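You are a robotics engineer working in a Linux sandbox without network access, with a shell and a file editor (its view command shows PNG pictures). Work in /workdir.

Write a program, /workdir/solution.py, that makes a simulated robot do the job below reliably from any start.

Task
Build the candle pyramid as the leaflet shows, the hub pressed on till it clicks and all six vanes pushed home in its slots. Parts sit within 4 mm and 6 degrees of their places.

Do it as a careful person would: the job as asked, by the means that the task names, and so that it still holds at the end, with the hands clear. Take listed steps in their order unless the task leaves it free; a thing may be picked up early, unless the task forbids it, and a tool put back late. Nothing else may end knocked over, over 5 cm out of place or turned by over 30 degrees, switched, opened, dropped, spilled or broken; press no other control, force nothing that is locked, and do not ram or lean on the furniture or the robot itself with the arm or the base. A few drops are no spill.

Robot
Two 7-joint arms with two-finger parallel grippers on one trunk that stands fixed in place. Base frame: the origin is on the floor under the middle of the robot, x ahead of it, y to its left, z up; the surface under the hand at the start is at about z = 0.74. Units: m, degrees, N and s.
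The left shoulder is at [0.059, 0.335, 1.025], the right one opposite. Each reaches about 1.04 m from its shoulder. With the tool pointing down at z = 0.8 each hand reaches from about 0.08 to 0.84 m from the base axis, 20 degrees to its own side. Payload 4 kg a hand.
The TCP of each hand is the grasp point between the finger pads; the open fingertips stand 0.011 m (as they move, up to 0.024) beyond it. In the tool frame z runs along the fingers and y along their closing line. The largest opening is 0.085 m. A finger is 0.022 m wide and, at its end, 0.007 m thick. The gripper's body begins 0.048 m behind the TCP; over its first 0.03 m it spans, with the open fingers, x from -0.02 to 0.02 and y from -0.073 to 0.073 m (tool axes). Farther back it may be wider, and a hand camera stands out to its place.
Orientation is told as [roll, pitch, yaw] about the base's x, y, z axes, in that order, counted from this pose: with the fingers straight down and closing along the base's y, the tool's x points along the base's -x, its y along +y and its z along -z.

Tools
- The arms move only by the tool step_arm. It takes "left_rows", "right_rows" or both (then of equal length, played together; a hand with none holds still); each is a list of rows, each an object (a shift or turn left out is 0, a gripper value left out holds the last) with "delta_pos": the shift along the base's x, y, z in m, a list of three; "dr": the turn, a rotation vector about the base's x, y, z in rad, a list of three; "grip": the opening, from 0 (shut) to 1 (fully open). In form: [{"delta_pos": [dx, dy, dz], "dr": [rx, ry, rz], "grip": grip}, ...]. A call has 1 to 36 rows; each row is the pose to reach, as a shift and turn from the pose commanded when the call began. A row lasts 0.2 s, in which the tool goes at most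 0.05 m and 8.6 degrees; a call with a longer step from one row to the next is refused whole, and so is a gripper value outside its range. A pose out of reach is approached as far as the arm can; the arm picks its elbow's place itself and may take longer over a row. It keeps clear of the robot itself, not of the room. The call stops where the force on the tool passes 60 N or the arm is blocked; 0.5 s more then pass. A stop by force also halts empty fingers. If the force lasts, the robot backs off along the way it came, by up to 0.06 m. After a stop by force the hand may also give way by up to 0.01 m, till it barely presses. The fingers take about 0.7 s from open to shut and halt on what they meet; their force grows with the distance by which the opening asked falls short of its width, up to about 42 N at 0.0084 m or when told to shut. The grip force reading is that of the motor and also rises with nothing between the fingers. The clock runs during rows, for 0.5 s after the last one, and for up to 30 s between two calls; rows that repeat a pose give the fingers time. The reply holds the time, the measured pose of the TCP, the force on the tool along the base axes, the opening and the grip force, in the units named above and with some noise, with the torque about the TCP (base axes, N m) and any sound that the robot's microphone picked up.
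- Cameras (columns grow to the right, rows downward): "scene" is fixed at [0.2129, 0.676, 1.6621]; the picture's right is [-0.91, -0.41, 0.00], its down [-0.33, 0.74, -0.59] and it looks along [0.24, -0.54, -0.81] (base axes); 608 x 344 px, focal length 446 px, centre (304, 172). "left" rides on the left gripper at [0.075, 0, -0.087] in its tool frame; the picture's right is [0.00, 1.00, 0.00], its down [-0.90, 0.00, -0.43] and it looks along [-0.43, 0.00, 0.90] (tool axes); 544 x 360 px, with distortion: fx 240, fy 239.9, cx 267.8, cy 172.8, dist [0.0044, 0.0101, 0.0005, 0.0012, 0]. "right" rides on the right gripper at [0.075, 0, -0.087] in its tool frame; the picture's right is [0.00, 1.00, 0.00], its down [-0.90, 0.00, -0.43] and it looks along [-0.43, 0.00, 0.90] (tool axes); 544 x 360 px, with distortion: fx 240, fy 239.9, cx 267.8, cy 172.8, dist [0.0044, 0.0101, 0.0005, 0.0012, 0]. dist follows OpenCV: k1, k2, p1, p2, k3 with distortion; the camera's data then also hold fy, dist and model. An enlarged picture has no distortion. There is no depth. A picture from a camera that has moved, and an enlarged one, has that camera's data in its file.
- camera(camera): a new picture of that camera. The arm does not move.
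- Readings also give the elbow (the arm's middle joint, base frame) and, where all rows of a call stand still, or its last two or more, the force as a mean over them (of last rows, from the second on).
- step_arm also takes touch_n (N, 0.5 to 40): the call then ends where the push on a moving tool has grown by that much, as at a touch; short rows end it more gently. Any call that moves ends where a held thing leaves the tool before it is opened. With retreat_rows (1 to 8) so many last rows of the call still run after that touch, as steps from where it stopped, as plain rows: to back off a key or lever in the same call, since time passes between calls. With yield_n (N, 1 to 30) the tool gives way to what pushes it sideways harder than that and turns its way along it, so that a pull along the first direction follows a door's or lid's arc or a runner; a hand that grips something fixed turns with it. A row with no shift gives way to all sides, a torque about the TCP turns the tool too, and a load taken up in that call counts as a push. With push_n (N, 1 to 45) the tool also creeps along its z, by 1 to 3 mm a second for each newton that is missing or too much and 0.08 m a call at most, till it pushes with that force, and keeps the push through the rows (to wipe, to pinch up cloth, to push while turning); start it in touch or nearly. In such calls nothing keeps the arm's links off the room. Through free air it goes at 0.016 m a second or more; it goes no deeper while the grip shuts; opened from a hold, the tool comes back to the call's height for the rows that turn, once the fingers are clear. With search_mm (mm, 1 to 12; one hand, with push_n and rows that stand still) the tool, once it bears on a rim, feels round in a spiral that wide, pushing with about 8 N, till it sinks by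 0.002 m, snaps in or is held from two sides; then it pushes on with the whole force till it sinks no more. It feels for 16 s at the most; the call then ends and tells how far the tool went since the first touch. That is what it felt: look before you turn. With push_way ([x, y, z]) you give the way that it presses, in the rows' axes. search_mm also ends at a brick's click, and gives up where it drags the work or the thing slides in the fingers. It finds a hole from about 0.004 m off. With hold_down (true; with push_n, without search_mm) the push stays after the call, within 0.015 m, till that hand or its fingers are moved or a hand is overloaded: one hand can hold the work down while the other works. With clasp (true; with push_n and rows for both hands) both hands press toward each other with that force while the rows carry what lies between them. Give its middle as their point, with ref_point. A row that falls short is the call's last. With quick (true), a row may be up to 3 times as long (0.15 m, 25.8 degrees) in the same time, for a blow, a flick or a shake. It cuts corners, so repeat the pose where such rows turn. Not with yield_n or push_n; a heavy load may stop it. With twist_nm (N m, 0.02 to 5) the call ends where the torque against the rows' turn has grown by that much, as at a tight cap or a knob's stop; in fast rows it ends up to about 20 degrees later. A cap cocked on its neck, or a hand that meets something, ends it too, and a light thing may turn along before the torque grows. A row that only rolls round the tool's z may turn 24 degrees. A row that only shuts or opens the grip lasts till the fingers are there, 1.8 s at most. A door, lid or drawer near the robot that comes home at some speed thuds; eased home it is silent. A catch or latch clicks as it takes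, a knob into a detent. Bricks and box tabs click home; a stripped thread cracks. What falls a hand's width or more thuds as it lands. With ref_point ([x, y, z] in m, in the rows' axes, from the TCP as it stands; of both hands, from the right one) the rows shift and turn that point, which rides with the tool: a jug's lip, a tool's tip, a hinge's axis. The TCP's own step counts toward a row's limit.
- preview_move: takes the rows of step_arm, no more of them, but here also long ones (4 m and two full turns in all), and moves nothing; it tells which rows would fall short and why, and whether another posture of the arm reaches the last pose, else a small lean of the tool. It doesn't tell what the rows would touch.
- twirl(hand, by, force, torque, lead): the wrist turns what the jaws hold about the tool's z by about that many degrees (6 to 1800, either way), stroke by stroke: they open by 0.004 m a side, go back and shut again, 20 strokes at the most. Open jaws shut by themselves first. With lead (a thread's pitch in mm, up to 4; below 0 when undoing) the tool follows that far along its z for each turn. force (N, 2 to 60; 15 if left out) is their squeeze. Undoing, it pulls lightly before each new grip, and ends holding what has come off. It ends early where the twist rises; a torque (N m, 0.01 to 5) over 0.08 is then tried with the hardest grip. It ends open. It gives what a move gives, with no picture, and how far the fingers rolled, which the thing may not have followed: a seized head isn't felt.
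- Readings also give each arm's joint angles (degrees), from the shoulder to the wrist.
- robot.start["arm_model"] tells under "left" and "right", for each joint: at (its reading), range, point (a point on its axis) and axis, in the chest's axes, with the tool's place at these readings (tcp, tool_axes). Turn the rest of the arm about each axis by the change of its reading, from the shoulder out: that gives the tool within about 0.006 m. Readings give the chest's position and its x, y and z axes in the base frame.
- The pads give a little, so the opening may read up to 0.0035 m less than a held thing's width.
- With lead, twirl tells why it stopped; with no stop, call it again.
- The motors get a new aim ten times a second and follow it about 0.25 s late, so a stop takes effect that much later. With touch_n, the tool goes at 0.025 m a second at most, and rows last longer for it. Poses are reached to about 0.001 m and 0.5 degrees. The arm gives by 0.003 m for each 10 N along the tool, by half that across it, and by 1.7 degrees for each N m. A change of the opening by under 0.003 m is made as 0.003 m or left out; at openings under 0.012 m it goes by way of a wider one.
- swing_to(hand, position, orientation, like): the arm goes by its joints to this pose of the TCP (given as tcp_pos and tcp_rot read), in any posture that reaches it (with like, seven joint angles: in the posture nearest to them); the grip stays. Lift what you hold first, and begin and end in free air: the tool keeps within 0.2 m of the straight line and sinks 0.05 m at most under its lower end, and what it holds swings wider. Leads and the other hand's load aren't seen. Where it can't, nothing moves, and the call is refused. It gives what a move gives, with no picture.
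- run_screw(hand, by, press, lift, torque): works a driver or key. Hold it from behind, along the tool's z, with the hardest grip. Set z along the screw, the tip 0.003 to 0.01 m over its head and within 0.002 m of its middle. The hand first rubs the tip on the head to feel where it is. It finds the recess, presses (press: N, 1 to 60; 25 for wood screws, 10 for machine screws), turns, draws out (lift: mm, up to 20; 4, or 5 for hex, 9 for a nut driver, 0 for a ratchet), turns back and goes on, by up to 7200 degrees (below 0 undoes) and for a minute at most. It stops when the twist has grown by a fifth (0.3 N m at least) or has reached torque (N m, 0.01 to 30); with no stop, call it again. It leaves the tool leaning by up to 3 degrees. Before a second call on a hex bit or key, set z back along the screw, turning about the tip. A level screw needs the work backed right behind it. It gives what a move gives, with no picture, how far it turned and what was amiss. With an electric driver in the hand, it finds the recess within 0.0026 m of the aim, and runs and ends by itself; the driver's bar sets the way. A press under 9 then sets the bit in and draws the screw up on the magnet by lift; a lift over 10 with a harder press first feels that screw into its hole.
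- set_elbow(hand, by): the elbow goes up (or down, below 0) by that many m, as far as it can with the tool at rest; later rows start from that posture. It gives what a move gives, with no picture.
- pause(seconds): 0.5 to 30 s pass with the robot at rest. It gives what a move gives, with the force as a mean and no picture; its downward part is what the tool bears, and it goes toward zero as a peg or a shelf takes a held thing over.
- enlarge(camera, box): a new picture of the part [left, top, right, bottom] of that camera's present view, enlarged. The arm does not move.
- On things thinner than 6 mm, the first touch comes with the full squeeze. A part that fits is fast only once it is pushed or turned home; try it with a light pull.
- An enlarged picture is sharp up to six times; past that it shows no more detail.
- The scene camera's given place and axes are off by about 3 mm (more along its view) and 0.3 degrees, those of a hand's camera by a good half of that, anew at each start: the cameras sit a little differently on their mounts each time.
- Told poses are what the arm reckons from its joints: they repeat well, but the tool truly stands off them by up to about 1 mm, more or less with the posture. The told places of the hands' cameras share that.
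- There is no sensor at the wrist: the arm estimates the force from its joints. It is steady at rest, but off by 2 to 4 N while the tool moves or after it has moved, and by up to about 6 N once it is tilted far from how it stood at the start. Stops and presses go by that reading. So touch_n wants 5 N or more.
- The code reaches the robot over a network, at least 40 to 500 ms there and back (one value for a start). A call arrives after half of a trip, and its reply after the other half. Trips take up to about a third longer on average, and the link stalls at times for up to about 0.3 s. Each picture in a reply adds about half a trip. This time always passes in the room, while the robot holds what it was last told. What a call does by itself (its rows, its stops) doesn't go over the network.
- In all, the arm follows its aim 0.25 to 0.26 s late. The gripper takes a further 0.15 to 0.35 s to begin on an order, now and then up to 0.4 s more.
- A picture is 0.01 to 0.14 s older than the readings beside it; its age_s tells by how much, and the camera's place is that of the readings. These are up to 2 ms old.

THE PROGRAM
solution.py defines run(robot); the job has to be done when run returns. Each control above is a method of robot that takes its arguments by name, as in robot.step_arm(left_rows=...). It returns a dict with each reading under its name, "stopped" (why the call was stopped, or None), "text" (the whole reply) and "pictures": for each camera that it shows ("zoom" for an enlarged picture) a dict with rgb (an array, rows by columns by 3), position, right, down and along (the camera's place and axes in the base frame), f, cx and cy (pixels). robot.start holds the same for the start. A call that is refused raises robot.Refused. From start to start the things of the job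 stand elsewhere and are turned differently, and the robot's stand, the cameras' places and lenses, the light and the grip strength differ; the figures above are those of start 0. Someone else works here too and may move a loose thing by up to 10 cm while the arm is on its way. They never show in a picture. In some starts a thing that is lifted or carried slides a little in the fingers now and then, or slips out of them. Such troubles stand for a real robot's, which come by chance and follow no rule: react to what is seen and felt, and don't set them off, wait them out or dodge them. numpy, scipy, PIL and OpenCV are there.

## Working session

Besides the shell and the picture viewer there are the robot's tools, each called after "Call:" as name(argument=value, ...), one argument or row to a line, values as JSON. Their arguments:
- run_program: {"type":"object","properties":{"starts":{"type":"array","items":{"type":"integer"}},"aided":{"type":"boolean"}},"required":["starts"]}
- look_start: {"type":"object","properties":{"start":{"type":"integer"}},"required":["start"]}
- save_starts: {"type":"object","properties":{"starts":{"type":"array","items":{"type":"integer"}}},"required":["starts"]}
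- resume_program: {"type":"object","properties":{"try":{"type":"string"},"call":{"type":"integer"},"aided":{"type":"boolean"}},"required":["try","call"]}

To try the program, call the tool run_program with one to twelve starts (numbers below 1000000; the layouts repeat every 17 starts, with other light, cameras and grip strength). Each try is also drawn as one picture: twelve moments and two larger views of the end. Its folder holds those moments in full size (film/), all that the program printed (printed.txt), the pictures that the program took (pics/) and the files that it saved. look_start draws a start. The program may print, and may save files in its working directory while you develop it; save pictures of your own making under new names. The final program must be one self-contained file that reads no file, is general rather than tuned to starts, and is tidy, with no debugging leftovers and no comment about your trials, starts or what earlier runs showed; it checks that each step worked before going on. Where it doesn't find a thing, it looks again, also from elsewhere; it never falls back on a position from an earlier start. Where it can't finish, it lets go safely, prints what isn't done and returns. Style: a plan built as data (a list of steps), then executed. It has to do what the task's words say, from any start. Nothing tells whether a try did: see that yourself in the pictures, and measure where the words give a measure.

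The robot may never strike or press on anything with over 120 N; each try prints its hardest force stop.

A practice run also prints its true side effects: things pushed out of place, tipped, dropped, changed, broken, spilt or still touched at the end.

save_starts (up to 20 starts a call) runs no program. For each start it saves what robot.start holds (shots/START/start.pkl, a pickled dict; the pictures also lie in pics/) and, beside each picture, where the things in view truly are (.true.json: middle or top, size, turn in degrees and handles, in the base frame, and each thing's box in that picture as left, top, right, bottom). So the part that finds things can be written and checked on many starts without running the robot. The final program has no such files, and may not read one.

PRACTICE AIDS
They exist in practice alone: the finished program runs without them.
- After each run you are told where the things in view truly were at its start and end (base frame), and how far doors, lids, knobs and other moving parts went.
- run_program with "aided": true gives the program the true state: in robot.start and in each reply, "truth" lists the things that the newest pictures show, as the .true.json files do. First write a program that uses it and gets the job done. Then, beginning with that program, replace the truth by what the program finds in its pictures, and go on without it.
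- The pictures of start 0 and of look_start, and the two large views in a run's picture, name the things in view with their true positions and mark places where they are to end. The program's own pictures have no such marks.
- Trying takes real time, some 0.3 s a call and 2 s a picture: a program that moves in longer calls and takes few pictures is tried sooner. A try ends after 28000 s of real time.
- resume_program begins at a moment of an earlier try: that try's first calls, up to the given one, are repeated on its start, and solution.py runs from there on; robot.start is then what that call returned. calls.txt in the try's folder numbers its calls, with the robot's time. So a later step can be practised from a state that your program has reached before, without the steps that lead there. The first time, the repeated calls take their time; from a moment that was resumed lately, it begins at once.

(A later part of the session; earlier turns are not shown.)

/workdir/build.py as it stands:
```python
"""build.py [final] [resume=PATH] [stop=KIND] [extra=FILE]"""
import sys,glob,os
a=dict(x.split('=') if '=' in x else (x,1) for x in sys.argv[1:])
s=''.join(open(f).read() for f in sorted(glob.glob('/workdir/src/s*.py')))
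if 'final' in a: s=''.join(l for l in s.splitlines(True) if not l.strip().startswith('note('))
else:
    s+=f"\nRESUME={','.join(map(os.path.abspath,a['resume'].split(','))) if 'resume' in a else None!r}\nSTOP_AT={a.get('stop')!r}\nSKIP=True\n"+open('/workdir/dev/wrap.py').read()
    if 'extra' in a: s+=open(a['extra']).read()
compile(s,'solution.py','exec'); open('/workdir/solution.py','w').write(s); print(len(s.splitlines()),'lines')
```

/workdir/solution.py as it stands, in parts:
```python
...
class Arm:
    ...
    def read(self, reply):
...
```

```bash
cd /workdir; cat src/s8*.py
```

```text
# ---------------------------------------------------------------- building

PATIENCE = 12
# Shut fingers that stand no wider than this hold nothing.
EMPTY = 1.2 * MM
# The push down on the hub that keeps the base from sliding off under it while a vane is pushed in.
BEARING_DOWN = 18
# A vane that firm pushes move no farther counts as home if it is measured this near to it.
HOME = 1.4 * MM
# How far to the side of a slot's measured middle the tang is tried, one after the other.
PROBES = np.array([0, 1.1, -1.1, 2.1, -2.1, 0.5, -0.5]) * MM


def shifted_about(pose, *distances):
    return [moved(pose, [x, y, 0]) for distance in distances for x, y in ring(distance, int(distance / MM))]


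def flat_between(pads, pose):
    """The pose of a vane that is pinched by its faces, to which it may have flipped over as the fingers shut on its edges."""
    normal, heart = pads[:3, 1] * np.copysign(1, pads[:3, 1] @ pose[:3, 2]), (inverse(pose) @ pads)[0, 3]
    middle = pose @ shift(heart)
    aside = (pads - middle)[:3, 3] @ normal
    if angle(normal, pose[:3, 2]) < 8 and abs(aside) < 0.004:
        return pose
    return moved(aligned(middle, normal), aside * normal) @ shift(-heart)


class Handler(Planner):
    """Picks parts up, carries them and lets them go."""

    def holder(self):
        return next((arm for arm in self.arms if arm.held), None)

    @staticmethod
    def grasp_of(arm):
        return Grasp(inverse(arm.grip), arm.width)

    def onward(self, arm, step):
        """The way by which the arm can build in the part that it holds, if there is one. A vane has to be held by its faces."""
        if step.kind == "vane" and arm.width > GRASPS["vane"][0].width:
            return None
        return self.way_to_seat(arm, step, self.grasp_of(arm), *self.choices(step, arm.held), arm.pose, arm.joints)

    def fetch(self, step):
        """Picks up a part for the step, a stray one first, and returns the arm that holds it."""
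        parts = [thing for thing in self.things if thing.kind == step.kind and not thing.built]
        for part in parts:
            if not part.sure:
                self.inspect(part)
        strays, kept = [part for part in parts if not part.host], [part for part in parts if part.host]
        for group in [[stray] for stray in strays] + [kept] * bool(kept):
            if any(self.pick_up(planner, step, group) for planner in (self.direct_plans, self.relay_plans, self.shift_plans)):
                return self.holder()
            if group != kept and (self.failures < 6 or self.failures % 2):
                self.drag(group[0])
        if strays:
            self.clear_round(strays[0])
        (strays or kept)[0].sure = False
        raise Trouble(f"no grasp of the {step.kind} is free")

    def pick_up(self, planner, step, parts):
        """Lifts one of the parts by the best of a planner's ways, and tells whether there was one."""
        plans = [plan for arm in self.arms for plan in itertools.islice(planner(arm, step, parts), 2)]
        if plans:
            _, arm, part, grasp = min(plans, key=lambda plan: plan[0])
            self.park(self.other(arm))
            self.grasp(arm, part, grasp)
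            self.lift(arm)
        return bool(plans)

    def lift(self, arm):
        """Lifts the held part. One that slides till it hangs by its thin end is put back for a better grasp."""
        part, tool, opening = arm.held, arm.pose, arm.opening
        part.origin = part.pose
        self.slide(arm, moved(tool, UP * LIFT), stride=0.008)
        self.check_hold(arm)
        if arm.opening < opening - 0.004 and not self.failures:
            self.slide(arm, tool, stride=0.005, touch_n=6)
            part.pose, part.sure = part.origin, False
            self.let_go(arm)
            raise Trouble(f"the {part.kind} has slid in the fingers")

    def drag(self, part):
        """Draws a part that no grasp can get at into the open, if there is a way, and has the step begun anew then."""
        plans = [plan for arm in self.arms for plan in itertools.islice(self.drag_plans(arm, part), 3)]
        if plans:
            _, arm, tool, by, gone = min(plans, key=lambda plan: plan[0])
            self.park(self.other(arm))
            self.set_fingers(arm, 0)
            self.travel(arm, backed(tool, APPROACH))
            self.slide(arm, backed(tool, 0.01))
            self.slide(arm, moved(tool, -UP * 0.003), stride=0.003, touch_n=6)
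            shares = np.linspace(0, 1, 4 + int(length(by) / 0.008))
            self.step({arm: [moved(arm.pose, by * share) for share in shares]}, push_n=7, push_way=[0, 0, -1])
            part.pose, part.sure = moved(part.pose, gone), False
            self.slide(arm, moved(arm.pose, UP * LIFT), stride=0.006)
            raise Trouble(f"the {part.kind} has to be grasped anew")

    def clear_round(self, part):
        """Takes the nearest part of a tray that may be in the way of a stray one aside, and has the step begun anew then."""
        apart = {thing: length((thing.middle() - part.middle())[:2]) for thing in self.things if thing.host and not thing.built}
        for thing in sorted(apart, key=apart.get):
            if apart[thing] < 0.07 + part.shape.reach and self.pick_up(self.shift_plans, None, [thing]):
                self.set_down(self.holder())
                raise Trouble(f"the {part.kind} has to be grasped anew")

    def grasp(self, arm, part, grasp):
        self.set_fingers(arm, grasp.width + grasp.room)
        self.travel(arm, backed(part.pose @ grasp.pose, APPROACH))
        loose = freedom([2.5, 2.5, 1], [2, 2, 2], shift(*part.middle()))
        part.sure = self.measure(part, [self.look(arm, part.corners())], loose, 0.007)
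        if not part.sure:
            (part.host or part).sure = False
            raise Trouble(f"the {part.kind} is not where it was")
        tool = part.pose @ grasp.pose
        self.slide(arm, backed(tool, 0.6 * APPROACH))
        if self.slide(arm, tool, touch_n=10) and length(arm.pose[:3, 3] - tool[:3, 3]) > 0.003:
            part.sure = False
            self.slide(arm, backed(tool, APPROACH))
            raise Trouble(f"something is in the way of the fingers at the {part.kind}")
        if grasp.sink:
            self.slide(arm, moved(tool, -UP * grasp.sink))
        self.set_fingers(arm, 0)
        if not max(grasp.width - 0.009, EMPTY) < arm.opening < grasp.width + 0.006:
            part.sure = False
            self.let_go(arm)
            raise Trouble(f"the fingers missed the {part.kind}")
        arm.held, arm.grip, arm.width, arm.setbacks, part.host = part, inverse(grasp.pose), grasp.width, 0, None

    @staticmethod
    def check_hold(arm):
        if arm.opening < EMPTY:
            raise Trouble(f"the {arm.held.kind} is not in the fingers")

    def let_go(self, arm):
        """Opens the fingers a little and draws them back."""
        arm.held = None
        self.set_fingers(arm, arm.opening + ROOM_TO_LET_GO)
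        self.slide(arm, backed(arm.pose, APPROACH))

    def find_in_hand(self, arm, views):
        """Measures how the held part sits in the fingers, in which it may have slid or swung."""
        part, pads = arm.held, backed(arm.pose, -0.012)
        if part.kind == "vane" and arm.opening < 2 * GRASPS["vane"][0].width:
            self.relocate(part, flat_between(pads, part.pose))
        sight = unit(part.middle() - views[0].camera[:3, 3])
        slips = [moved(part.pose, pads[:3, 1] * aside * MM) for aside in (-1.5, 1.5, -3, 3)]
        slips += [moved(part.pose, sight * far * MM) for far in (-4, 4, -8, 8) if len(views) > 1]
        down = unit(pads[:3, 1] * pads[2, 1] - UP)
        slides = [0 * down] + [way * far * MM for way in [pads[:3, 2]] + [down] * (angle(down, pads[:3, 2]) > 20) for far in (8, 17, 26)]
        slips += [moved(pads @ turn("y", swing) @ inverse(pads) @ part.pose, by)
                  for swing, by in itertools.product(sorted(range(-45, 46, 9), key=abs), slides)]
        firm = freedom([1, 0.4, 1], [0.7, 0.6, 1], pads) if part.kind in ("post", "candle") else None
        if not self.measure(part, views, freedom([2.5, 0.5, 2.5], [1.5, 4, 2], pads), 0.007, slips, firm):
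            raise Trouble(f"the {part.kind} is not seen in the fingers")

    def second_look(self, arm, views):
        """Adds the other hand's picture of the held part to the views."""
        views = self.peer(self.other(arm), arm.held, 0.04, views)
        self.park(self.other(arm))
        return views

    def hand_over(self, giver, step):
        """Passes the held part to the other hand and returns that arm, or else lays it down for a new grasp."""
        part, taker = giver.held, self.other(giver)
        self.park(taker)
        self.find_in_hand(giver, [self.look(giver, part.corners())])
        meeting = self.meeting(giver, step, part, self.grasp_of(giver), giver.pose, giver.joints)
        if not meeting:
            self.set_down(giver)
            raise Trouble(f"the {part.kind} has to be grasped anew")
        self.play(giver, meeting[1])
        self.check_hold(giver)
        views = [self.look(giver, part.corners())]
        self.find_in_hand(giver, self.second_look(giver, views) if self.failures else views)
        self.grasp(taker, part, meeting[0])
        self.let_go(giver)
        self.park(giver)
        return taker

    def go_to_seat(self, arm, step, seats, things):
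        """Carries the held part in front of the best of the seats, and returns that."""
        way = self.way_to_seat(arm, step, self.grasp_of(arm), seats, things, arm.pose, arm.joints, ahead=False)
        if not way:
            raise Trouble(f"there is no free way for the {step.kind}")
        self.play(arm, way[1])
        self.check_hold(arm)
        return way[0]

    def bring(self, arm, step, seats, things, sight):
        """Goes in front of a seat and sights it, anew if the part turns out to have slid, and returns the seat."""
        for again in range(4):
            seat, grip = self.go_to_seat(arm, step, seats, things), arm.grip
            sight(seat, again)
            by, rotation = between(grip, arm.grip)
            if length(by) < 0.0045 and length(rotation) < 0.07:
                return seat
        raise Trouble(f"the {step.kind} keeps sliding in the fingers")

    def set_down(self, arm):
        """Lays the held part on a free place of the table from which it can be taken up again."""
        part, step, things = arm.held, Step(arm.held.kind, None, [], 0.005), self.without(arm.held)
        best, places = -1, None
        for option in self.spare_places(arm):
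            way = best < 2 and self.way_to_seat(arm, step, self.grasp_of(arm), option, things, arm.pose, arm.joints, ahead=False)
            if way and (prospects := self.prospects(part, way[0])) > best:
                best, places = prospects, option
        note("place", part.kind, best, places and show(places[0]))
        if not places:
            raise Trouble(f"there is no free place for the {part.kind}")
        place = self.go_to_seat(arm, step, places, things)
        self.slide(arm, place @ inverse(arm.grip), stride=0.005, touch_n=6)
        part.sure = False
        self.let_go(arm)


class Stacker(Handler):
    """Builds in the parts that go in from above."""

    @staticmethod
    def play_of(host):
        if host.kind == "base":
            return freedom([2, 2, 0.5], [0.1, 0.1, 1], host.pose)
        return freedom([1, 1, 0.5], [2, 2, 5], host.pose)

    def true_up(self, turntable):
        """Measures how the turntable is turned and how it leans."""
        views, start = self.look_round(turntable, 0.005), aligned(turntable.pose, UP)
        match = fit_turned("turntable", start, views, lambda pose: self.play_of(turntable), self.without(turntable), 0.006)
        if match.quality < SEEN:
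            self.first("base").sure = False
            raise Trouble("the turntable is not where it was")
        self.relocate(turntable, match.pose)
        cross = self.first("cross")
        if cross.built:
            self.measure(cross, views, freedom([1, 1, 1], [0.5, 0.5, 1], cross.pose))

    def sight(self, arm, host, seat, twice):
        """Measures the held part and what takes it in one picture, and in one of the other hand's where that helps."""
        part, base = arm.held, self.first("base")
        around = carry(host.pose @ seat, [(x, y, 0.01) for x, y in ring(0.08 if part.kind in ("turntable", "cross") else 0.05, 8)])
        corners = part.corners()
        views = [self.look(arm, np.r_[corners[corners[:, 2] < corners[:, 2].min() + 0.1], around])]
        if twice or abs(unit(views[0].camera[:3, 3] - part.middle()) @ part.pose[:3, 2]) > 0.9:
            views = self.second_look(arm, views)
        self.find_in_hand(arm, views)
        if part.kind == "hub":
            cross = self.first("cross")
            match = fit(cross.shape, cross.pose, views, freedom([2, 2, 0.5], [0.3, 0.3, 1], cross.pose), self.without(cross))
            base.sure = match.quality >= SEEN
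            self.relocate(base, moved(base.pose, base.sure * (match.pose - cross.pose)[:3, 3]))
        else:
            base.sure = self.measure(host, views, self.play_of(host), 0.005, shifted_about(host.pose, 0.007))
        if not base.sure:
            raise Trouble(f"the {host.kind} is not where it was")

    def thread(self, arm, tool):
        """Slips the cross over the tip of the shaft and leads it down to the posts."""
        turntable, cross = self.first("turntable"), arm.held
        self.measure(turntable, [self.look(arm, turntable.corners())], self.play_of(turntable))
        tip = carry(turntable.pose, UP * SHAFT_TOP * MM)
        over = moved(tool, tip - carry(tool @ arm.grip, cross.shape.middle) + UP * CROSS_TOP * MM / 2)
        self.slide(arm, moved(over, UP * 0.004))
        return not (self.slide(arm, moved(over, -UP * 0.008), stride=0.003, touch_n=6)
                    or self.slide(arm, moved(tool, UP * 0.016), stride=0.005, touch_n=8))

    def lower(self, arm, step, seat, feel):
        """Lowers the held part into its seat, and tells whether it got there.

        If told to feel, it feels round for the seat, and is content with a part that has entered and can sink by itself.
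        """
        tool = self.seat_pose(step, seat) @ inverse(arm.grip)
        if not (self.thread(arm, tool) if step.kind == "cross" else self.steer(arm, moved(tool, UP * (step.depth + 0.004)), touch_n=10)):
            return False
        self.heard = ""
        self.slide(arm, moved(tool, UP * (-0.006 if step.pushes else 0.0005)), stride=0.003, touch_n=8)
        self.check_hold(arm)
        note("touch", step.kind, (arm.pose[:3, 3] - tool[:3, 3]) / MM)
        entered = (TENON * MM if step.kind == "cross" else step.depth) - 0.005
        if feel and (arm.pose - tool)[2, 3] > entered:
            self.step({arm: [arm.pose] * 8}, push_n=10, push_way=[0, 0, -1], search_mm=3)
        if (arm.pose - tool)[2, 3] > (entered if feel else min(entered, 0.006)):
< truncated lines 285-416 >
...e ():
                pose = hub.pose @ turn("z", yaw) @ seat @ shift(out * MM)
                match = fit(vane.shape, pose, views, freedom([2.5, 1, 1], [2, 3, 3], pose @ shift(0.01)), self.without(vane), 0.01)
                best = match if not best or match.quality > best.quality else best
        if best.quality < SEEN:
            raise Trouble("the vane is not at its slot")
        if vane.built:
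            self.turn_rotor_to(hub.pose @ turn("z", heading(best.pose[:3, 0]) - heading((hub.pose @ seat)[:3, 0])))
        self.relocate(vane, best.pose)
        note("vane rel", (inverse(hub.pose @ seat) @ vane.pose)[:3, 3] / MM, np.degrees(between(np.eye(4), inverse(hub.pose @ seat) @ vane.pose)[1]), "%.2f" % best.quality, "yaw %.1f" % heading(hub.pose[:3, 0]))
        return (inverse(hub.pose @ seat) @ vane.pose)[0, 3]

    def strayed(self, holder):
        """How far to the side the hand on the hub is from where it took hold."""
        return (holder.pose - self.anchor)[:3, 3] * [1, 1, 0]

    def bear_down(self, holder, force):
        """Has the hand on the hub press down that hard."""
        for _ in range(3):
            missing = np.clip(force - (holder.force[2] - self.unladen), -20, 20)
            if abs(missing) > 5:
                self.step({holder: [moved(holder.pose, -UP * missing * 0.45 * MM * share) for share in (0.25, 0.5, 0.75, 1)]})

    def press(self, arm, goal, way, limit):
        """Drives a hand toward the goal till it pushes that hard, while the other one keeps the hub in its place.

        Both arms give under the push, so they are steered against that, and are then let back together.
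        The pushing hand yields to a force from the side. Returns the push that was reached.
        """
        holder, calm = self.other(arm), arm.force
        rest, given = holder.pose, {hand: np.zeros(6) for hand in self.arms}
        for _ in range(30):
            target, strayed = moved(goal, (holder.pose - rest)[:3, 3]), self.strayed(holder)
            left, push = (target - arm.pose)[:3, 3] @ way, (calm - arm.force) @ way
            note("press", "%.1f mm %.1f N" % (left / MM, push), "side %.1f" % length(np.cross(calm - arm.force, way)), "hub", strayed / MM, "down %.0f" % (holder.force[2] - self.unladen))
            if left < 0.001 or push > limit:
                break
            side, stride = arm.force - calm + push * way, min(left, 0.003)
            back = strayed * (length(strayed) > 0.0007) + way * stride / 2 * (push > 5)
            aims = {arm: moved(target, unit(side) * 0.0005 * max(length(side) - 2.5, 0) - way * (left - stride)),
                    holder: moved(rest, (holder.pose - rest)[:3, 3] - back) if length(back) else holder.pose}
            if self.step({hand: [aim] * 2 for hand, aim in aims.items()})["stopped"]:
                given = {hand: np.zeros(6) for hand in self.arms}
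                break
            for hand, aim in aims.items():
                given[hand] += np.concatenate(between(hand.pose, aim))
        if push > 4 or length(self.strayed(holder)) > 0.003:
            back = np.r_[self.strayed(holder), 0, 0, 0]
            self.step({hand: [moved(hand.pose, *np.split(-(given[hand] + back) * share, 2)) for share in np.linspace(0.2, 1, 5)]
                       for hand in self.arms})
        note("eased", arm.force - calm, holder.force, (holder.pose - self.anchor)[:3, 3] / MM)
        self.bear_down(holder, BEARING_DOWN)
        return push

    def find_slot(self, arm, step, seat):
        """Feels for the slot with the held vane under a light push, and returns how far from home it is then."""
        vane, out = arm.held, self.way_out(step, seat)
        try:
            for aside in self.aside + PROBES:
                front = seat @ shift(step.depth + 0.0025, 0, aside)
                for _ in range(3):
                    if length((vane.pose - self.seat_pose(step, front))[:3, 3]) > 0.0008:
                        self.steer(arm, self.seat_pose(step, front) @ inverse(arm.grip))
                        self.find_in_hand(arm, self.sight_hub(vane))
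                note("TRY", aside / MM, (inverse(self.seat_pose(step, seat)) @ vane.pose)[:3, 3] / MM)
                for force in (10, 19):
                    self.press(arm, self.seat_pose(step, front) @ shift(-0.011) @ inverse(arm.grip), -out, force)
                    self.check_hold(arm)
                    left = self.standing_out(vane, seat)
                    if left < step.depth - 0.005:
                        self.aside = (self.aside + (inverse(self.seat_pose(step, seat)) @ vane.pose)[2, 3]) / 2 + 0.1 * MM
                        return left
                    if left > step.depth - 0.002:
                        break
            raise Trouble("the vane does not go into its slot")
        except Trouble:
            self.slide(arm, moved(arm.pose, out * 0.025))
            raise

    def push_home(self, arm, step, vane, slot):
        """Pushes a vane by its end with the shut fingers till it is measured to be home."""
        left = self.standing_out(vane, slot)
        self.set_fingers(arm, 0)
        for attempt, force in enumerate(step.pushes):
            route = self.route(arm, *vane.pose @ shift(0.008) @ [*np.roll(PUSHERS[:3], -attempt, axis=0), *PUSHERS[3:]])
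            if not route:
                break
            self.play(arm, route)
            push = self.press(arm, moved(arm.pose, -vane.pose[:3, 0] * (left + 0.022)), -vane.pose[:3, 0], force)
            self.slide(arm, moved(arm.pose, vane.pose[:3, 0] * 0.02))
            before, left = left, self.standing_out(vane, slot)
            if push > 22 and (left < 0.0005 or (attempt and before - 0.0004 < left < HOME)):
                break
        vane.pose, vane.sure = self.seat_pose(step, slot), left < HOME
        if vane.sure:
            self.second_tries = []

    @contextlib.contextmanager
    def hub_held(self, holder, step, slots, station):
        """Has a hand turn the nearest of the slots to the station's heading and hold the hub, and gives that slot."""
        hub = self.first("hub")
        self.take_knob(holder, self.on_knob(holder, [station + 90])[1])
        turns = [(wrapped(station - heading(self.way_out(step, slot))), slot) for slot in slots]
        degrees, slot = min(turns, key=lambda option: abs(option[0]))
        self.turn_rotor(holder, degrees)
        self.set_fingers(holder, 0)
        self.unladen = holder.force[2]
        try:
            self.bear_down(holder, BEARING_DOWN)
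            self.anchor = holder.pose
            self.gauge_hub([self.look(holder, hub.corners())], freedom([1.5, 1.5, 0.5], [0.5, 0.5, 3], hub.pose))
            yield slot
        finally:
            self.bear_down(holder, 0)
            self.let_go(holder)

    def slot_in(self, arm, step):
        """One hand holds the hub, while the other pushes its vane in as far as the grip bears, and then home."""
        vane, way = arm.held, self.onward(arm, step)
        if not way:
            raise Trouble("there is no free way for the vane")
        if arm.sign * arm.pose[1, 3] < 0:
            self.park(arm)
        station = heading(self.way_out(step, way[0]))
        with self.hub_held(self.other(arm), step, self.free_seats(step), station) as slot:
            seat = self.bring(arm, step, [slot @ own for own in SYMMETRIES["vane"]], self.without(vane),
                              lambda *_: self.find_in_hand(arm, self.sight_hub(vane)))
            arm.grip = arm.grip @ inverse(seat) @ slot
            vane.pose = arm.pose @ arm.grip
            left, out = self.find_slot(arm, step, slot), self.way_out(step, slot)
            self.press(arm, moved(arm.pose, -out * (left + 0.004)), -out, 29)
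            arm.held, vane.host, vane.built, vane.sure, vane.pose = None, self.first("hub"), True, False, self.seat_pose(step, slot)
            self.second_tries = [(arm, step, vane, slot, station + off) for off in (-12, 12, 0)]
            self.set_fingers(arm, arm.width + ROOM_TO_LET_GO)
            self.slide(arm, moved(arm.pose, out * 0.065))
            self.push_home(arm, step, vane, slot)

    def push_again(self, arm, step, vane, slot, station):
        """Takes up a vane that is in its slot, but was not seen to get home."""
        self.take_stock()
        self.park(arm)
        self.set_fingers(arm, 0)
        with self.hub_held(self.other(arm), step, [slot], station):
            self.look_from(arm, vane.pose @ shift(0.04) @ PUSHERS)
            self.push_home(arm, step, vane, slot)

    def line_up(self):
        """Turns the finished rotor till the figures stand in line with two posts, as the leaflet shows them."""
        holds = {arm: self.on_knob(arm, range(0, 360, 30)) for arm in self.arms}
        arm = min(holds, key=lambda arm: holds[arm][0])
        self.park(self.other(arm))
        self.park(arm)
        self.take_knob(arm, holds[arm][1])
        self.turn_rotor(arm, wrapped(heading(self.first("base").pose[:3, 0]) - heading(self.first("turntable").pose[:3, 0]), 90))
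        self.let_go(arm)
        self.gauge_rotor(arm)

    def look_over(self, kinds):
        """Checks from all round that the parts of these kinds still sit where they were built in."""
        fence, views = Thing("fence", self.first("base").pose, Shape([Lathe("wood", [(0, 125), (250, 145)])])), []
        for arm in self.arms:
            self.park(arm)
        self.things.append(fence)
        try:
            for arm in self.arms:
                views = self.peer(arm, fence, 0, self.peer(arm, fence, 0, views))
                self.park(arm)
        finally:
            self.things.remove(fence)
        self.measure(self.first("turntable"), views, self.play_of(self.first("turntable")))
        for part in [thing for thing in self.things if thing.kind in kinds and views]:
            if self.is_gone(part, views) and self.is_gone(part, self.look_round(part, 0.02)):
                self.things.remove(part)
                raise Trouble(f"a {part.kind} has left its seat")

    def is_gone(self, part, views):
        """Whether the views show the place of a built part without it, however its carrier has turned."""
        axis = part.host.pose
        for yaw in sorted(range(-20, 21, 4), key=abs) if part.host.kind != "base" else (0,):
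            pose = axis @ turn("z", yaw) @ inverse(axis) @ part.pose
            match = fit(part.shape, pose, views, freedom([2] * 3, [2] * 3, pose), self.without(part), 0.007)
            note("audit", part.kind, yaw, "%.2f" % match.quality, match.count)
            if match.quality > 0.27 or match.count < 60:
                return False
        return True

    # ---- the whole job

    def to_do(self):
        """The steps of the plan that are not done."""
        built = collections.Counter(thing.kind for thing in self.things if thing.built)
        return [step for k, step in enumerate(PLAN) if [other.kind for other in PLAN[:k]].count(step.kind) >= built[step.kind]]

    def stage(self):
        return self.surveyed, len(self.to_do())

    def take_stock(self):
        """Looks for the base or a tray that may have been moved, and for the parts that have gone astray."""
        missing = collections.Counter(step.kind for step in PLAN) - collections.Counter(thing.kind for thing in self.things)
        doubtful = [thing for thing in self.things if thing.kind in FURNITURE and not thing.sure]
        views = self.overview() if missing or doubtful else []
        for thing in doubtful:
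            self.locate(thing, views)
        for kind in missing.elements():
            self.spot(kind, views)

    def give_up_on(self, part):
        """A part that slipped out close to where it was picked up is looked for there first; else it is struck from the model."""
        if part.origin is not None and length((part.pose - part.origin)[:3, 3]) < 0.06:
            part.pose, part.sure, part.origin = part.origin, False, None
        else:
            self.things.remove(part)

    def recover(self, wanted):
        """Takes note of a lost part and takes both hands out of the way.

        A held part is laid down unless it is of the wanted kind, and also if its grasp keeps giving trouble.
        """
        for arm in self.arms:
            if arm.held:
                self.set_fingers(arm, 0)
                if arm.opening < EMPTY or self.other(arm).held:
                    part, arm.held = arm.held, None
                    if self.other(arm).held is not part:
                        self.give_up_on(part)
        for arm in sorted(self.arms, key=lambda arm: bool(arm.held)):
            arm.setbacks += 1
            if arm.held and (arm.held.kind != wanted or arm.setbacks > 3):
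                self.set_down(arm)
            elif not arm.held and arm.opening < WIDEST - 0.02:
                self.set_fingers(arm, arm.opening + ROOM_TO_LET_GO)
            self.park(arm)

    def carry_out(self, step):
        self.take_stock()
        if step.host == "turntable":
            self.true_up(self.first("turntable"))
        if step.closes_in and not self.holder():
            self.look_over(step.closes_in)
        arm = self.holder() or self.fetch(step)
        if not self.onward(arm, step):
            arm = self.hand_over(arm, step)
        (self.slot_in if step.host == "hub" else self.build_in)(arm, step)

    def work(self):
        """Works through the plan till it is done, or till one step has failed too often."""
        failures, trouble = collections.Counter(), None
        while failures[self.stage()] < PATIENCE:
            steps, stage = self.to_do(), self.stage()
            self.failures = failures[stage]
            try:
                if trouble:
                    self.recover(steps[0].kind if steps else None)
                trouble = None
                if not self.surveyed:
                    self.survey()
                elif self.second_tries:
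                    self.push_again(*self.second_tries.pop())
                elif steps:
                    self.carry_out(steps[0])
                else:
                    self.take_stock()
                    self.line_up()
                    self.look_over(("tree", "skep", "candle", "vane"))
                    return
            except Trouble as latest:
                trouble = latest
                failures[stage] += 1
        print(f"Given up: {trouble}.")

    def finish(self):
        """Leaves the hands empty and clear."""
        for _ in range(3):
            with contextlib.suppress(Trouble):
                return self.recover(None)


def run(robot):
    builder = Builder(robot)
    builder.work()
    builder.finish()
    left = collections.Counter(step.kind for step in builder.to_do())
    flaws = builder.flaws + ["a vane's last millimetres" for thing in builder.things if thing.built and not thing.sure]
    if left or flaws:
        print("Not done:", ", ".join([f"{count} x {kind}" for kind, count in left.items()] + flaws))
```

```bash
cd /workdir; sed -n 283,418p src/s8*.py
```

```text
            self.step({arm: [arm.pose] * 8}, push_n=10, push_way=[0, 0, -1], search_mm=3)
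        if (arm.pose - tool)[2, 3] > (entered if feel else min(entered, 0.006)):
            return False
        place = arm.pose
        for force in step.pushes:
            self.step({arm: [moved(place, UP * (arm.pose - place)[2, 3])] * 8}, push_n=force, push_way=[0, 0, -1])
            note("pushed", step.kind, force, (arm.pose[:3, 3] - tool[:3, 3]) / MM, self.heard)
            if "snap" in self.heard if step.kind == "hub" else (arm.pose - tool)[2, 3] < 0.001:
                break
        self.slide(arm, moved(place, UP * (arm.pose - place)[2, 3]))
        if step.kind == "hub" and "snap" not in self.heard:
            self.flaws.append("the hub's click")
        return feel or step.kind == "hub" or (arm.pose - tool)[2, 3] < 0.0035

    def has_entered(self, arm, seat):
        """Whether the held part is clearly seen in its seat, so that it will stand when it is let go."""
        part, loose = arm.held, freedom([1.5] * 3, [1.5, 6, 1.5], backed(arm.pose, -0.012))
        match = fit(part.shape, part.pose, [self.look(arm, part.corners())], loose, self.without(part), 0.007)
        return match.quality > (SEEN + WELL_SEEN) / 2 and length((match.pose - seat)[:3, 3]) < 0.0035

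    def build_in(self, arm, step):
        """Sets the held part into a seat from above, lets go, and checks that it sits there."""
        part, host = arm.held, self.first(step.host)
        for attempt in range(4):
            seat = self.bring(arm, step, *self.choices(step, part), lambda seat, again: self.sight(arm, host, seat, again or attempt % 2))
            if self.lower(arm, step, seat, feel=attempt > 0) and (step.pushes or self.has_entered(arm, host.pose @ seat)):
                break
            self.slide(arm, moved(arm.pose, UP * (step.depth + step.hover - (part.pose - host.pose @ seat)[2, 3])), stride=0.008)
        else:
            raise Trouble(f"the {step.kind} does not go into its seat")
        self.let_go(arm)
        views = [self.look(arm, part.corners())]
        part.pose = host.pose @ seat
        loose = freedom([0.7, 0.7, 2], [1.5, 1.5, 2], part.pose)
        part.sure = self.measure(part, views, loose) or self.measure(part, self.look_round(part, 0.01), loose)
        note("left at", show(inverse(host.pose @ seat) @ part.pose))
        if not part.sure:
            raise Trouble(f"the {step.kind} does not sit in its seat")
        part.host, part.built = host, True


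class Builder(Stacker):
    """Fits the vanes, works through the plan, and sets right what goes wrong."""

    def __init__(self, robot):
        super().__init__(robot)
        self.anchor, self.unladen, self.aside, self.flaws, self.second_tries = None, 0.0, 0.3 * MM, [], []

    def gauge_hub(self, views, loose, strays=(0.006,)):
        """Measures the hub. Where it stands farther out than the shaft's play lets it, the base has slid."""
        hub, base, before = self.first("hub"), self.first("base"), self.first("hub").pose
        if not self.measure(hub, views, loose, 0.007, shifted_about(before, *strays)):
            base.sure = False
            raise Trouble("the hub is not where it was")
        pose, off = hub.pose, (hub.pose - self.first("cross").pose)[:3, 3] * [1, 1, 0]
        self.relocate(hub, before)
        self.relocate(base, moved(base.pose, unit(off) * max(length(off) - SHAFT_PLAY * MM, 0)))
        self.turn_rotor_to(pose)

    def gauge_rotor(self, arm):
        """Measures the hub with the vanes that it has, however it has turned."""
        hub, *vanes = self.rotor()
        self.relocate(hub, upright(*hub.pose[:3, 3], heading(hub.pose[:3, 0])))
        views = [self.look(arm, carry(hub.pose, [(x, y, 0.013) for x, y in ring(0.12 if vanes else 0.04, 12)]))]
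        self.gauge_hub(views, freedom([2, 2, 0.5], [0.5, 0.5, 1], hub.pose), (0.006, 0.014, 0.022))
        if vanes:
            self.turn_rotor_to(hub.pose @ turn("z", self.turn_of_blades(views)))
        else:
            loose = freedom([0.5] * 3, [0.5, 0.5, 2.5], hub.pose)
            fits = [fit(TURNS["hub"][0], hub.pose @ turn("z", yaw), views, loose, self.without(hub), 0.003) for yaw in range(-30, 30, 6)]
            self.turn_rotor_to(max(fits, key=lambda match: max(match.quality - 0.25, 0.01) * match.count).pose)

    def turn_of_blades(self, views):
        """Looks for a vane all round the hub, and returns the turn that lays those of the model on those that are seen."""
        hub, *vanes = self.rotor()
        first, yaws = heading(vanes[0].pose[:3, 0]), np.arange(-180, 180, 6)
        poses = [hub.pose @ turn("z", yaw) @ inverse(hub.pose) @ vanes[0].pose for yaw in yaws]
        fits = [fit(vanes[0].shape, pose, views, freedom([0.7] * 3, [1, 2.2, 2.2], pose), self.without(*vanes), 0.007) for pose in poses]
        worth = np.array([(match.quality - 0.25) * match.count for match in fits])
        errors = np.array([wrapped(heading(match.pose[:3, 0]) - first - yaw) for match, yaw in zip(fits, yaws)])
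        slots = (np.arange(len(yaws))[:, None] + [round((heading(vane.pose[:3, 0]) - first) / 6) for vane in vanes]) % len(yaws)
        best = np.argmax(worth[slots].sum(axis=1) - np.minimum(abs(yaws), 60) / 12)
        return yaws[best] + np.average(errors[slots[best]], weights=worth[slots[best]].clip(0.01))

    def turn_rotor_to(self, pose):
        """Moves the hub in the model, and turns the turntable along."""
        hub, turntable = self.first("hub"), self.first("turntable")
        self.relocate(turntable, turntable.pose @ turn("z", heading(pose[:3, 0]) - heading(hub.pose[:3, 0])))
        self.relocate(hub, pose)

    def take_knob(self, arm, hold):
        """Brings the open fingers round the hub's knob."""
        hub = self.first("hub")
        offset = hold[:3, 3] - hub.pose[:3, 3]
        self.set_fingers(arm, KNOB + ROOM_TO_GRASP)
        self.travel(arm, backed(hold, 0.06))
        self.gauge_rotor(arm)
        hold = moved(hold, hub.pose[:3, 3] + offset - hold[:3, 3])
        self.slide(arm, backed(hold, 0.03))
        if self.slide(arm, hold, touch_n=8) and (arm.pose - hold)[2, 3] > 0.003:
            raise Trouble("something is in the way of the fingers at the hub")

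    def turn_rotor(self, arm, degrees):
        """Turns the hub by its knob, stroke by stroke, and leaves the open fingers as they stood."""
        hub, rest, strokes = self.first("hub"), arm.pose, int(np.ceil(abs(degrees) / 65)) * (abs(degrees) > 3)
        axis = shift(*hub.pose[:3, 3])

        def arc(first, last):
            yaws = np.linspace(first, last, int(abs(last - first) / 6.5) + 2)[1:]
            return [axis @ turn("z", yaw) @ inverse(axis) @ rest for yaw in yaws]

        yaw, stroke = 0, degrees / max(strokes, 1)
        first = -stroke if arm.follow(arm.joints, arc(0, -stroke)) else 0
        for _ in range(strokes):
            self.step({arm: arc(yaw, first)})
            self.set_fingers(arm, KNOB - 0.003)
            self.step({arm: arc(first, first + stroke)})
            self.turn_rotor_to(hub.pose @ turn("z", stroke))
            self.set_fingers(arm, KNOB + ROOM_TO_LET_GO)
            yaw = first + stroke
        self.step({arm: arc(yaw, 0)})

    def sight_hub(self, vane):
        """Measures the hub in a picture of each hand, and returns these."""
        hub = self.first("hub")
        views = [self.look(arm, np.r_[hub.corners(), vane.corners()]) for arm in self.arms]
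        self.gauge_hub(views, freedom([2, 2, 1], [1, 1, 3], hub.pose))
        return views

    def standing_out(self, vane, seat):
        """Measures how far a vane that is at its slot, or in it, is from home. One that is let go shows how the hub is turned."""
        views, hub, best = self.sight_hub(vane), self.first("hub"), None
        for yaw in (0, -5, 5, -10, 10, -15, 15) if vane.built else (0,):
            for out in (0, 6, 12, 18) if not best or best.quality < WELL_SEEN else ():
                pose = hub.pose @ turn("z", yaw) @ seat @ shift(out * MM)
                match = fit(vane.shape, pose, views, freedom([2.5, 1, 1], [2, 3, 3], pose @ shift(0.01)), self.without(vane), 0.01)
```

```bash
cd /workdir/dev; cat fake.py; ls ../runs/045_start96/state_* ../runs/045_start98/state_* | tr '\n' ' '
```

```text
"""offline planner test (vision is stubbed): fake.py SEED.. (random layouts; s<SEED> adds strays) or STATE.pkl"""
import sys,glob,os,pickle
os.environ['OMP_NUM_THREADS']=os.environ['OPENBLAS_NUM_THREADS']='1'
src=''.join(open(f).read() for f in sorted(glob.glob('/workdir/src/s*.py')))+"\nRESUME=None\nSTOP_AT=None\nSKIP=True\n"+open('/workdir/dev/wrap.py').read()
exec(compile(src,'/tmp/fake_src.py','exec')); open('/tmp/fake_src.py','w').write(src)
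class Fake:
    class Refused(Exception): pass
    def __init__(s,st):
        s.start=st['start']; s.r=dict(st['reading']); s.arms={h:Arm(s.start,h) for h in('left','right')}; s.t=0; s.b=None
        for a in s.arms.values(): a.read(s.r)
    def reply(s,stop=None):
        for h,a in s.arms.items():
            s.r[h+'_tcp_pos']=a.pose[:3,3].round(4).tolist(); s.r[h+'_tcp_rot']=Rotation.from_matrix((a.pose@FINGERS_DOWN)[:3,:3]).as_euler('xyz',degrees=True).round(2).tolist()
            s.r[h+'_joint angles']=np.degrees(a.joints).tolist(); s.r[h+'_gripper_width']=a.opening
        return dict(s.r,stopped=stop,text='',time=s.t,heard='snap')
    def step_arm(s,touch_n=None,**k):
        stop=None
        for h,a in s.arms.items():
            rows=k.get(h+'_rows')
            if not rows: continue
            assert len(rows)<=36,len(rows)
            P=[moved(a.pose,np.array(r.get('delta_pos',[0,0,0.])),r.get('dr',[0,0,0])) for r in rows]
            for p,q in zip([a.pose]+P,P):
                by,ro=between(p,q); assert length(by)<=0.05 and length(ro)<=np.radians(8.6),(by,ro)
            s.t+=0.2*len(rows)+0.7
            if 'grip' in rows[0]:
                g=rows[0]['grip']; m=s.b.arms[h=='right']; a.opening=g*WIDEST if g else m.width if m.held else s.b.closing
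            fine=[x for p,q in zip([a.pose]+P,P) for x in (blend(p,q,.5),q)]
            a.limits=a.limits+[-.06,.06]; f=a.follow(a.joints,fine); a.limits=a.limits-[-.06,.06]
            if f is None: stop='cannot follow'; note('TROUBLE (fake) cannot follow',h,'in',' < '.join(x.name for x in traceback.extract_stack()[-5::-1])[:70])
            else:
                a.joints,a.pose=f[0],P[-1]
                o=s.arms['left' if h=='right' else 'right']
                if len(k)==1 or touch_n:
                    g=between_bodies(placed(np.array(fine),hand_spheres(a.opening)),o.body()).min()
                    if g<0.001: note('TROUBLE (fake) hands %.0f mm'%(g*1000),'in',' < '.join(x.name for x in traceback.extract_stack()[-5::-1])[:70])
        return s.reply(stop)
    def swing_to(s,hand,position,orientation,like):
        a=s.arms[hand]; a.joints=np.radians(like); a.pose=a.posture(a.joints)[0]; s.t+=2; return s.reply()
def blend(p,q,t): by,ro=between(p,q); return moved(p,by*t,ro*t)
class V: n=0
def fake_look(self,arm,points=None):
    v=V(); v.camera=arm.pose@arm.mount; _S['views']+=1; return v
Cell.look=fake_look
def fit(shape,pose,*a,**k): return Match(pose,0.9,200,np.eye(6))
def fit_turned(kind,pose,*a,**k): return Match(pose,0.9,200,np.eye(6))
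def identify(kind,guesses,*a,**k): return Match(guesses[0],0.9,200,np.eye(6))
def search(*a,**k): return []
Cell.locate=lambda self,thing,views: setattr(thing,'sure',True)
Builder.bear_down=lambda *a: None
_g=Builder.grasp
def _grasp2(self,arm,part,grasp):
    self.closing=grasp.width; r=_g(self,arm,part,grasp); self.closing=0.018; return r
Builder.grasp=_grasp2
def lying(kind,rng,box,things):
    for _ in range(300):
        pose=turn('y',rng.choice(RESTS[kind]))@turn('z',rng.uniform(0,360))
        pose=turn('z',rng.uniform(0,360))@(turn('x',rng.choice([0,180])) if kind=='vane' else pose)
        pose=standing(moved(pose,np.r_[rng.uniform(*box),1]-carry(pose,SHAPES[kind].middle)),SHAPES[kind],TABLE+0.0005)
        sph=load_spheres(SHAPES[kind],pose); sph[:,2]+=0.002
        if gaps(sph[None],things)[0]>0.0002: return pose
def layout(seed,strays,real=False):
    rng=np.random.default_rng(seed); U=rng.uniform
    if real: T=[Thing(k,p) for kk in FURNITURE for k,p,h in pickle.load(open(f'/workdir/dev/lay/lay{seed%100}.pkl','rb')) if k==kk]
    while not real:
        T=[Thing('leaflet',upright(U(.65,.75),U(-.13,.09),TABLE,U(-8,8))),Thing('post tray',upright(U(.38,.52),U(.22,.38),TABLE,U(-105,-78))),
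           Thing('vane tray',upright(U(.45,.6),U(-.45,-.27),TABLE,U(-115,-70))),Thing('base',upright(U(.36,.56),U(-.12,.07),TABLE,U(0,360)))]
        def sp(t): s=load_spheres(t.shape,t.pose); s[:,2]=s[:,2].clip(TABLE+0.009); return s
        ok=all(cdist(sp(a)[:,:2],sp(b)[:,:2]).min()>0.02 for a,b in itertools.combinations(T,2)) and all(sp(t)[:,0].min()>0.22 for t in T)
        if ok: break
    for tray in T[1:3]: T+=[Thing(k,tray.pose@p,host=tray) for k,p in KEPT[tray.kind]]
    for k,box in (('turntable',([.4,.3],[.7,.55])),('tree',([.25,0],[.7,.55])),('skep',([.25,0],[.7,.55])),('hub',([.25,-.3],[.62,.05]))):
        while True:
            p=lying(k,rng,box,T)
            if k!='turntable' or p[2,2]>0.7: break
        T.append(Thing(k,p))
    for k in strays:
        t=next(t for t in T if t.kind==k); T.remove(t); T.append(Thing(k,lying(k,rng,([.25,-.5],[.7,.5]),T)))
    return T
def trial(name):
    base=sorted(glob.glob('/workdir/runs/020_start2/state_*.pkl'),key=lambda f:int(f.split('_')[-1][:-4]))[0]
    st=pickle.load(open(os.path.join('/workdir',name) if name.endswith('pkl') else base,'rb'))
    d='/workdir/runs/fake_start'+''.join(c for c in name if c.isalnum())[-7:]; os.makedirs(d,exist_ok=True); os.chdir(d)
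    for f in glob.glob('*'): os.remove(f)
    _S.update(start=st['start'],last=st['reading'],calls=0,views=0); f=Fake(st); b=Builder(f); f.b=b; b.closing=0.018; _restore(b,st); t0=time.time()
    if not name.endswith('pkl'):
        seed=int(name.lstrip('sL')); b.things=layout(seed,[['post','candle','vane','cross'][seed%4]] if name[0]=='s' else [],'L' in name)
        for t in b.things: t.sure=t.kind not in ('hub','turntable','tree','skep')
    try: b.work(); b.finish()
    except Exception: return name+' CRASH '+traceback.format_exc()[-500:]
    L=open('log.txt').read().splitlines(); step=''; tr=collections.Counter()
    for l in L:
        if '= STEP' in l: step=l.split()[-1]
        if 'TROUBLE' in l: tr[step+': '+l.split('TROUBLE ')[1].replace(' | in',':')[:75]]+=1
    return f'{name[-22:]} {"FAIL" if b.to_do() else "ok"} sim {f.t:.0f}s cpu {time.time()-t0:.0f}s grasps {sum("GRASP" in l for l in L)}'+''.join(f'\n    {n}x {k}' for k,n in tr.items())
if __name__=='__main__':
    import multiprocessing as mp
    with mp.Pool(2,maxtasksperchild=1) as pool:
        for r in pool.imap(trial,sys.argv[1:]): print(r,flush=True)
../runs/045_start96/state_117.pkl ../runs/045_start96/state_141.pkl ../runs/045_start96/state_144.pkl ../runs/045_start96/state_167.pkl ../runs/045_start96/state_169.pkl ../runs/045_start96/state_179.pkl ../runs/045_start96/state_183.pkl ../runs/045_start96/state_196.pkl ../runs/045_start96/state_199.pkl ../runs/045_start96/state_211.pkl ../runs/045_start96/state_213.pkl ../runs/045_start96/state_223.pkl ../runs/045_start96/state_225.pkl ../runs/045_start96/state_235.pkl ../runs/045_start96/state_237.pkl ../runs/045_start96/state_249.pkl ../runs/045_start96/state_252.pkl ../runs/045_start96/state_262.pkl ../runs/045_start96/state_264.pkl ../runs/045_start96/state_274.pkl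 ../runs/045_start96/state_276.pkl ../runs/045_start96/state_285.pkl ../runs/045_start96/state_287.pkl ../runs/045_start96/state_297.pkl ../runs/045_start96/state_42.pkl ../runs/045_start96/state_70.pkl ../runs/045_start96/state_86.pkl ../runs/045_start96/state_89.pkl ../runs/045_start98/state_106.pkl ../runs/045_start98/state_1093.pkl ../runs/045_start98/state_1175.pkl ../runs/045_start98/state_1229.pkl ../runs/045_start98/state_128.pkl ../runs/045_start98/state_131.pkl ../runs/045_start98/state_1322.pkl ../runs/045_start98/state_153.pkl ../runs/045_start98/state_156.pkl ../runs/045_start98/state_173.pkl ../runs/045_start98/state_175.pkl ../runs/045_start98/state_193.pkl ../runs/045_start98/state_196.pkl ../runs/045_start98/state_227.pkl ../runs/045_start98/state_257.pkl ../runs/045_start98/state_282.pkl ../runs/045_start98/state_286.pkl ../runs/045_start98/state_305.pkl ../runs/045_start98/state_309.pkl ../runs/045_start98/state_323.pkl ../runs/045_start98/state_327.pkl ../runs/045_start98/state_341.pkl ../runs/045_start98/state_348.pkl ../runs/045_start98/state_394.pkl ../runs/045_start98/state_398.pkl ../runs/045_start98/state_407.pkl ../runs/045_start98/state_410.pkl ../runs/045_start98/state_420.pkl ../runs/045_start98/state_422.pkl ../runs/045_start98/state_427.pkl ../runs/045_start98/state_43.pkl ../runs/045_start98/state_434.pkl ../runs/045_start98/state_447.pkl ../runs/045_start98/state_451.pkl ../runs/045_start98/state_523.pkl ../runs/045_start98/state_544.pkl ../runs/045_start98/state_564.pkl ../runs/045_start98/state_584.pkl ../runs/045_start98/state_605.pkl ../runs/045_start98/state_624.pkl ../runs/045_start98/state_645.pkl ../runs/045_start98/state_677.pkl ../runs/045_start98/state_70.pkl ../runs/045_start98/state_708.pkl ../runs/045_start98/state_765.pkl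 ../runs/045_start98/state_809.pkl ../runs/045_start98/state_903.pkl ../runs/045_start98/state_985.pkl 
```

```bash
cd /workdir; python3 build.py final && python3 -c "import ast;ast.parse(open('solution.py').read())" && cd dev && timeout 560 python3 fake.py 3 s1 runs/045_start96/state_117.pkl runs/045_start98/state_131.pkl runs/045_start98/state_257.pkl L8
```

```text
2524 lines
3 ok sim 1842s cpu 58s grasps 20
    1x skep: the skep has to be grasped anew: hand_over < carry_out < work < trial < wor
s1 ok sim 1827s cpu 43s grasps 20
_start96/state_117.pkl ok sim 1728s cpu 26s grasps 17
_start98/state_131.pkl ok sim 1711s cpu 41s grasps 18
_start98/state_257.pkl ok sim 1646s cpu 40s grasps 16
    1x vane: there is no free way for the vane: go_to_seat < bring < slot_in < carry_out
L8 ok sim 1772s cpu 26s grasps 19
```

```bash
cd /workdir/dev; timeout 570 python3 fake.py s0 s2 s3 L11 L13 s4 s5 s6 s7 s9 s10 s11; grep -h "place " ../runs/fake_start*/log.txt | tail -20
```

```text
s0 ok sim 1827s cpu 56s grasps 20
    2x vane: there is no free way for the vane: go_to_seat < bring < slot_in < carry_out
s2 ok sim 1805s cpu 57s grasps 20
s3 ok sim 1863s cpu 63s grasps 20
    1x skep: the skep has to be grasped anew: hand_over < carry_out < work < trial < wor
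L11 ok sim 1816s cpu 53s grasps 19
L13 ok sim 1805s cpu 80s grasps 20
s4 ok sim 1771s cpu 29s grasps 19
s5 ok sim 1808s cpu 66s grasps 20
s6 ok sim 1833s cpu 38s grasps 20
s7 ok sim 1775s cpu 46s grasps 20
s9 ok sim 1900s cpu 49s grasps 22
    1x candle: there is no free way for the candle: go_to_seat < bring < build_in < carry_
    1x candle: the candle has to be grasped anew: hand_over < carry_out < work < trial < w
s10 ok sim 1826s cpu 38s grasps 20
s11 ok sim 1789s cpu 58s grasps 20
    1x vane: there is no free way for the vane: go_to_seat < bring < slot_in < carry_out
[54 126s c16] place skep 2 [350.92 472.58 757.35] tilt 98.0@-80 yaw 100.3
[54 126s c17] place skep 2 [342.91737004  31.16926827 757.35378652] tilt 98.0@-167 yaw 12.6
[166 357s c29] place candle 2 [ 658.20569701 -332.95830805  740.        ] tilt 0.0@0 yaw -151.5
```

```bash
cd /workdir; grep -E "STEP|TROUBLE|GRASP|place" runs/045_start96/log.txt | cut -c1-190 | head -40
```

```text
[42 92s c9] ===== STEP turntable
[47 107s c11] GRASP left turntable [657.3  430.61 753.94] tilt 0.1@129 yaw -107.6 lean 0 vs axis 0 cost 0.2 room 18
[70 154s c12] ===== STEP tree
[86 198s c19] TROUBLE the tree has to be grasped anew | in drag < fetch < carry_out < work < run < run < <module> < _ru
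[89 206s c19] ===== STEP tree
[98 230s c25] GRASP left tree [621.93 103.55 744.8 ] tilt 76.5@171 yaw 179.6 lean 17 vs axis 75 cost 3.6 room 18
[117 267s c28] ===== STEP skep
[129 298s c40] GRASP left skep [317.9  376.25 756.21] tilt 98.0@131 yaw -39.6 lean 22 vs axis 120 cost 2.7 room 18
[141 334s c42] TROUBLE the skep has to be grasped anew | in hand_over < carry_out < work < run < run < <module> < _run_c
[144 342s c43] ===== STEP skep
[154 364s c53] GRASP left skep [466.56 561.4  756.02] tilt 98.2@109 yaw -22.0 lean 7 vs axis 95 cost 2.1 room 18
[167 402s c55] TROUBLE the skep has to be grasped anew | in hand_over < carry_out < work < run < run < <module> < _run_c
[169 407s c55] ===== STEP skep
[179 432s c66] TROUBLE no grasp of the skep is free | in fetch < carry_out < work < run < run < <module> < _run_code 
[183 454s c66] ===== STEP skep
[196 493s c75] TROUBLE no grasp of the skep is free | in fetch < carry_out < work < run < run < <module> < _run_code 
[199 510s c75] ===== STEP skep
[211 547s c87] TROUBLE no grasp of the skep is free | in fetch < carry_out < work < run < run < <module> < _run_code 
[213 571s c87] ===== STEP skep
[223 596s c97] TROUBLE no grasp of the skep is free | in fetch < carry_out < work < run < run < <module> < _run_code 
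[225 612s c97] ===== STEP skep
[235 646s c112] TROUBLE no grasp of the skep is free | in fetch < carry_out < work < run < run < <module> < _run_code 
[237 672s c112] ===== STEP skep
[249 708s c129] TROUBLE no grasp of the skep is free | in fetch < carry_out < work < run < run < <module> < _run_code 
[252 734s c129] ===== STEP skep
[262 758s c138] TROUBLE no grasp of the skep is free | in fetch < carry_out < work < run < run < <module> < _run_code 
[264 779s c138] ===== STEP skep
[274 805s c148] TROUBLE no grasp of the skep is free | in fetch < carry_out < work < run < run < <module> < _run_code 
[276 822s c148] ===== STEP skep
[285 842s c160] TROUBLE no grasp of the skep is free | in fetch < carry_out < work < run < run < <module> < _run_code 
[287 867s c161] ===== STEP skep
[297 898s c169] TROUBLE no grasp of the skep is free | in fetch < carry_out < work < run < run < <module> < _run_code 
```

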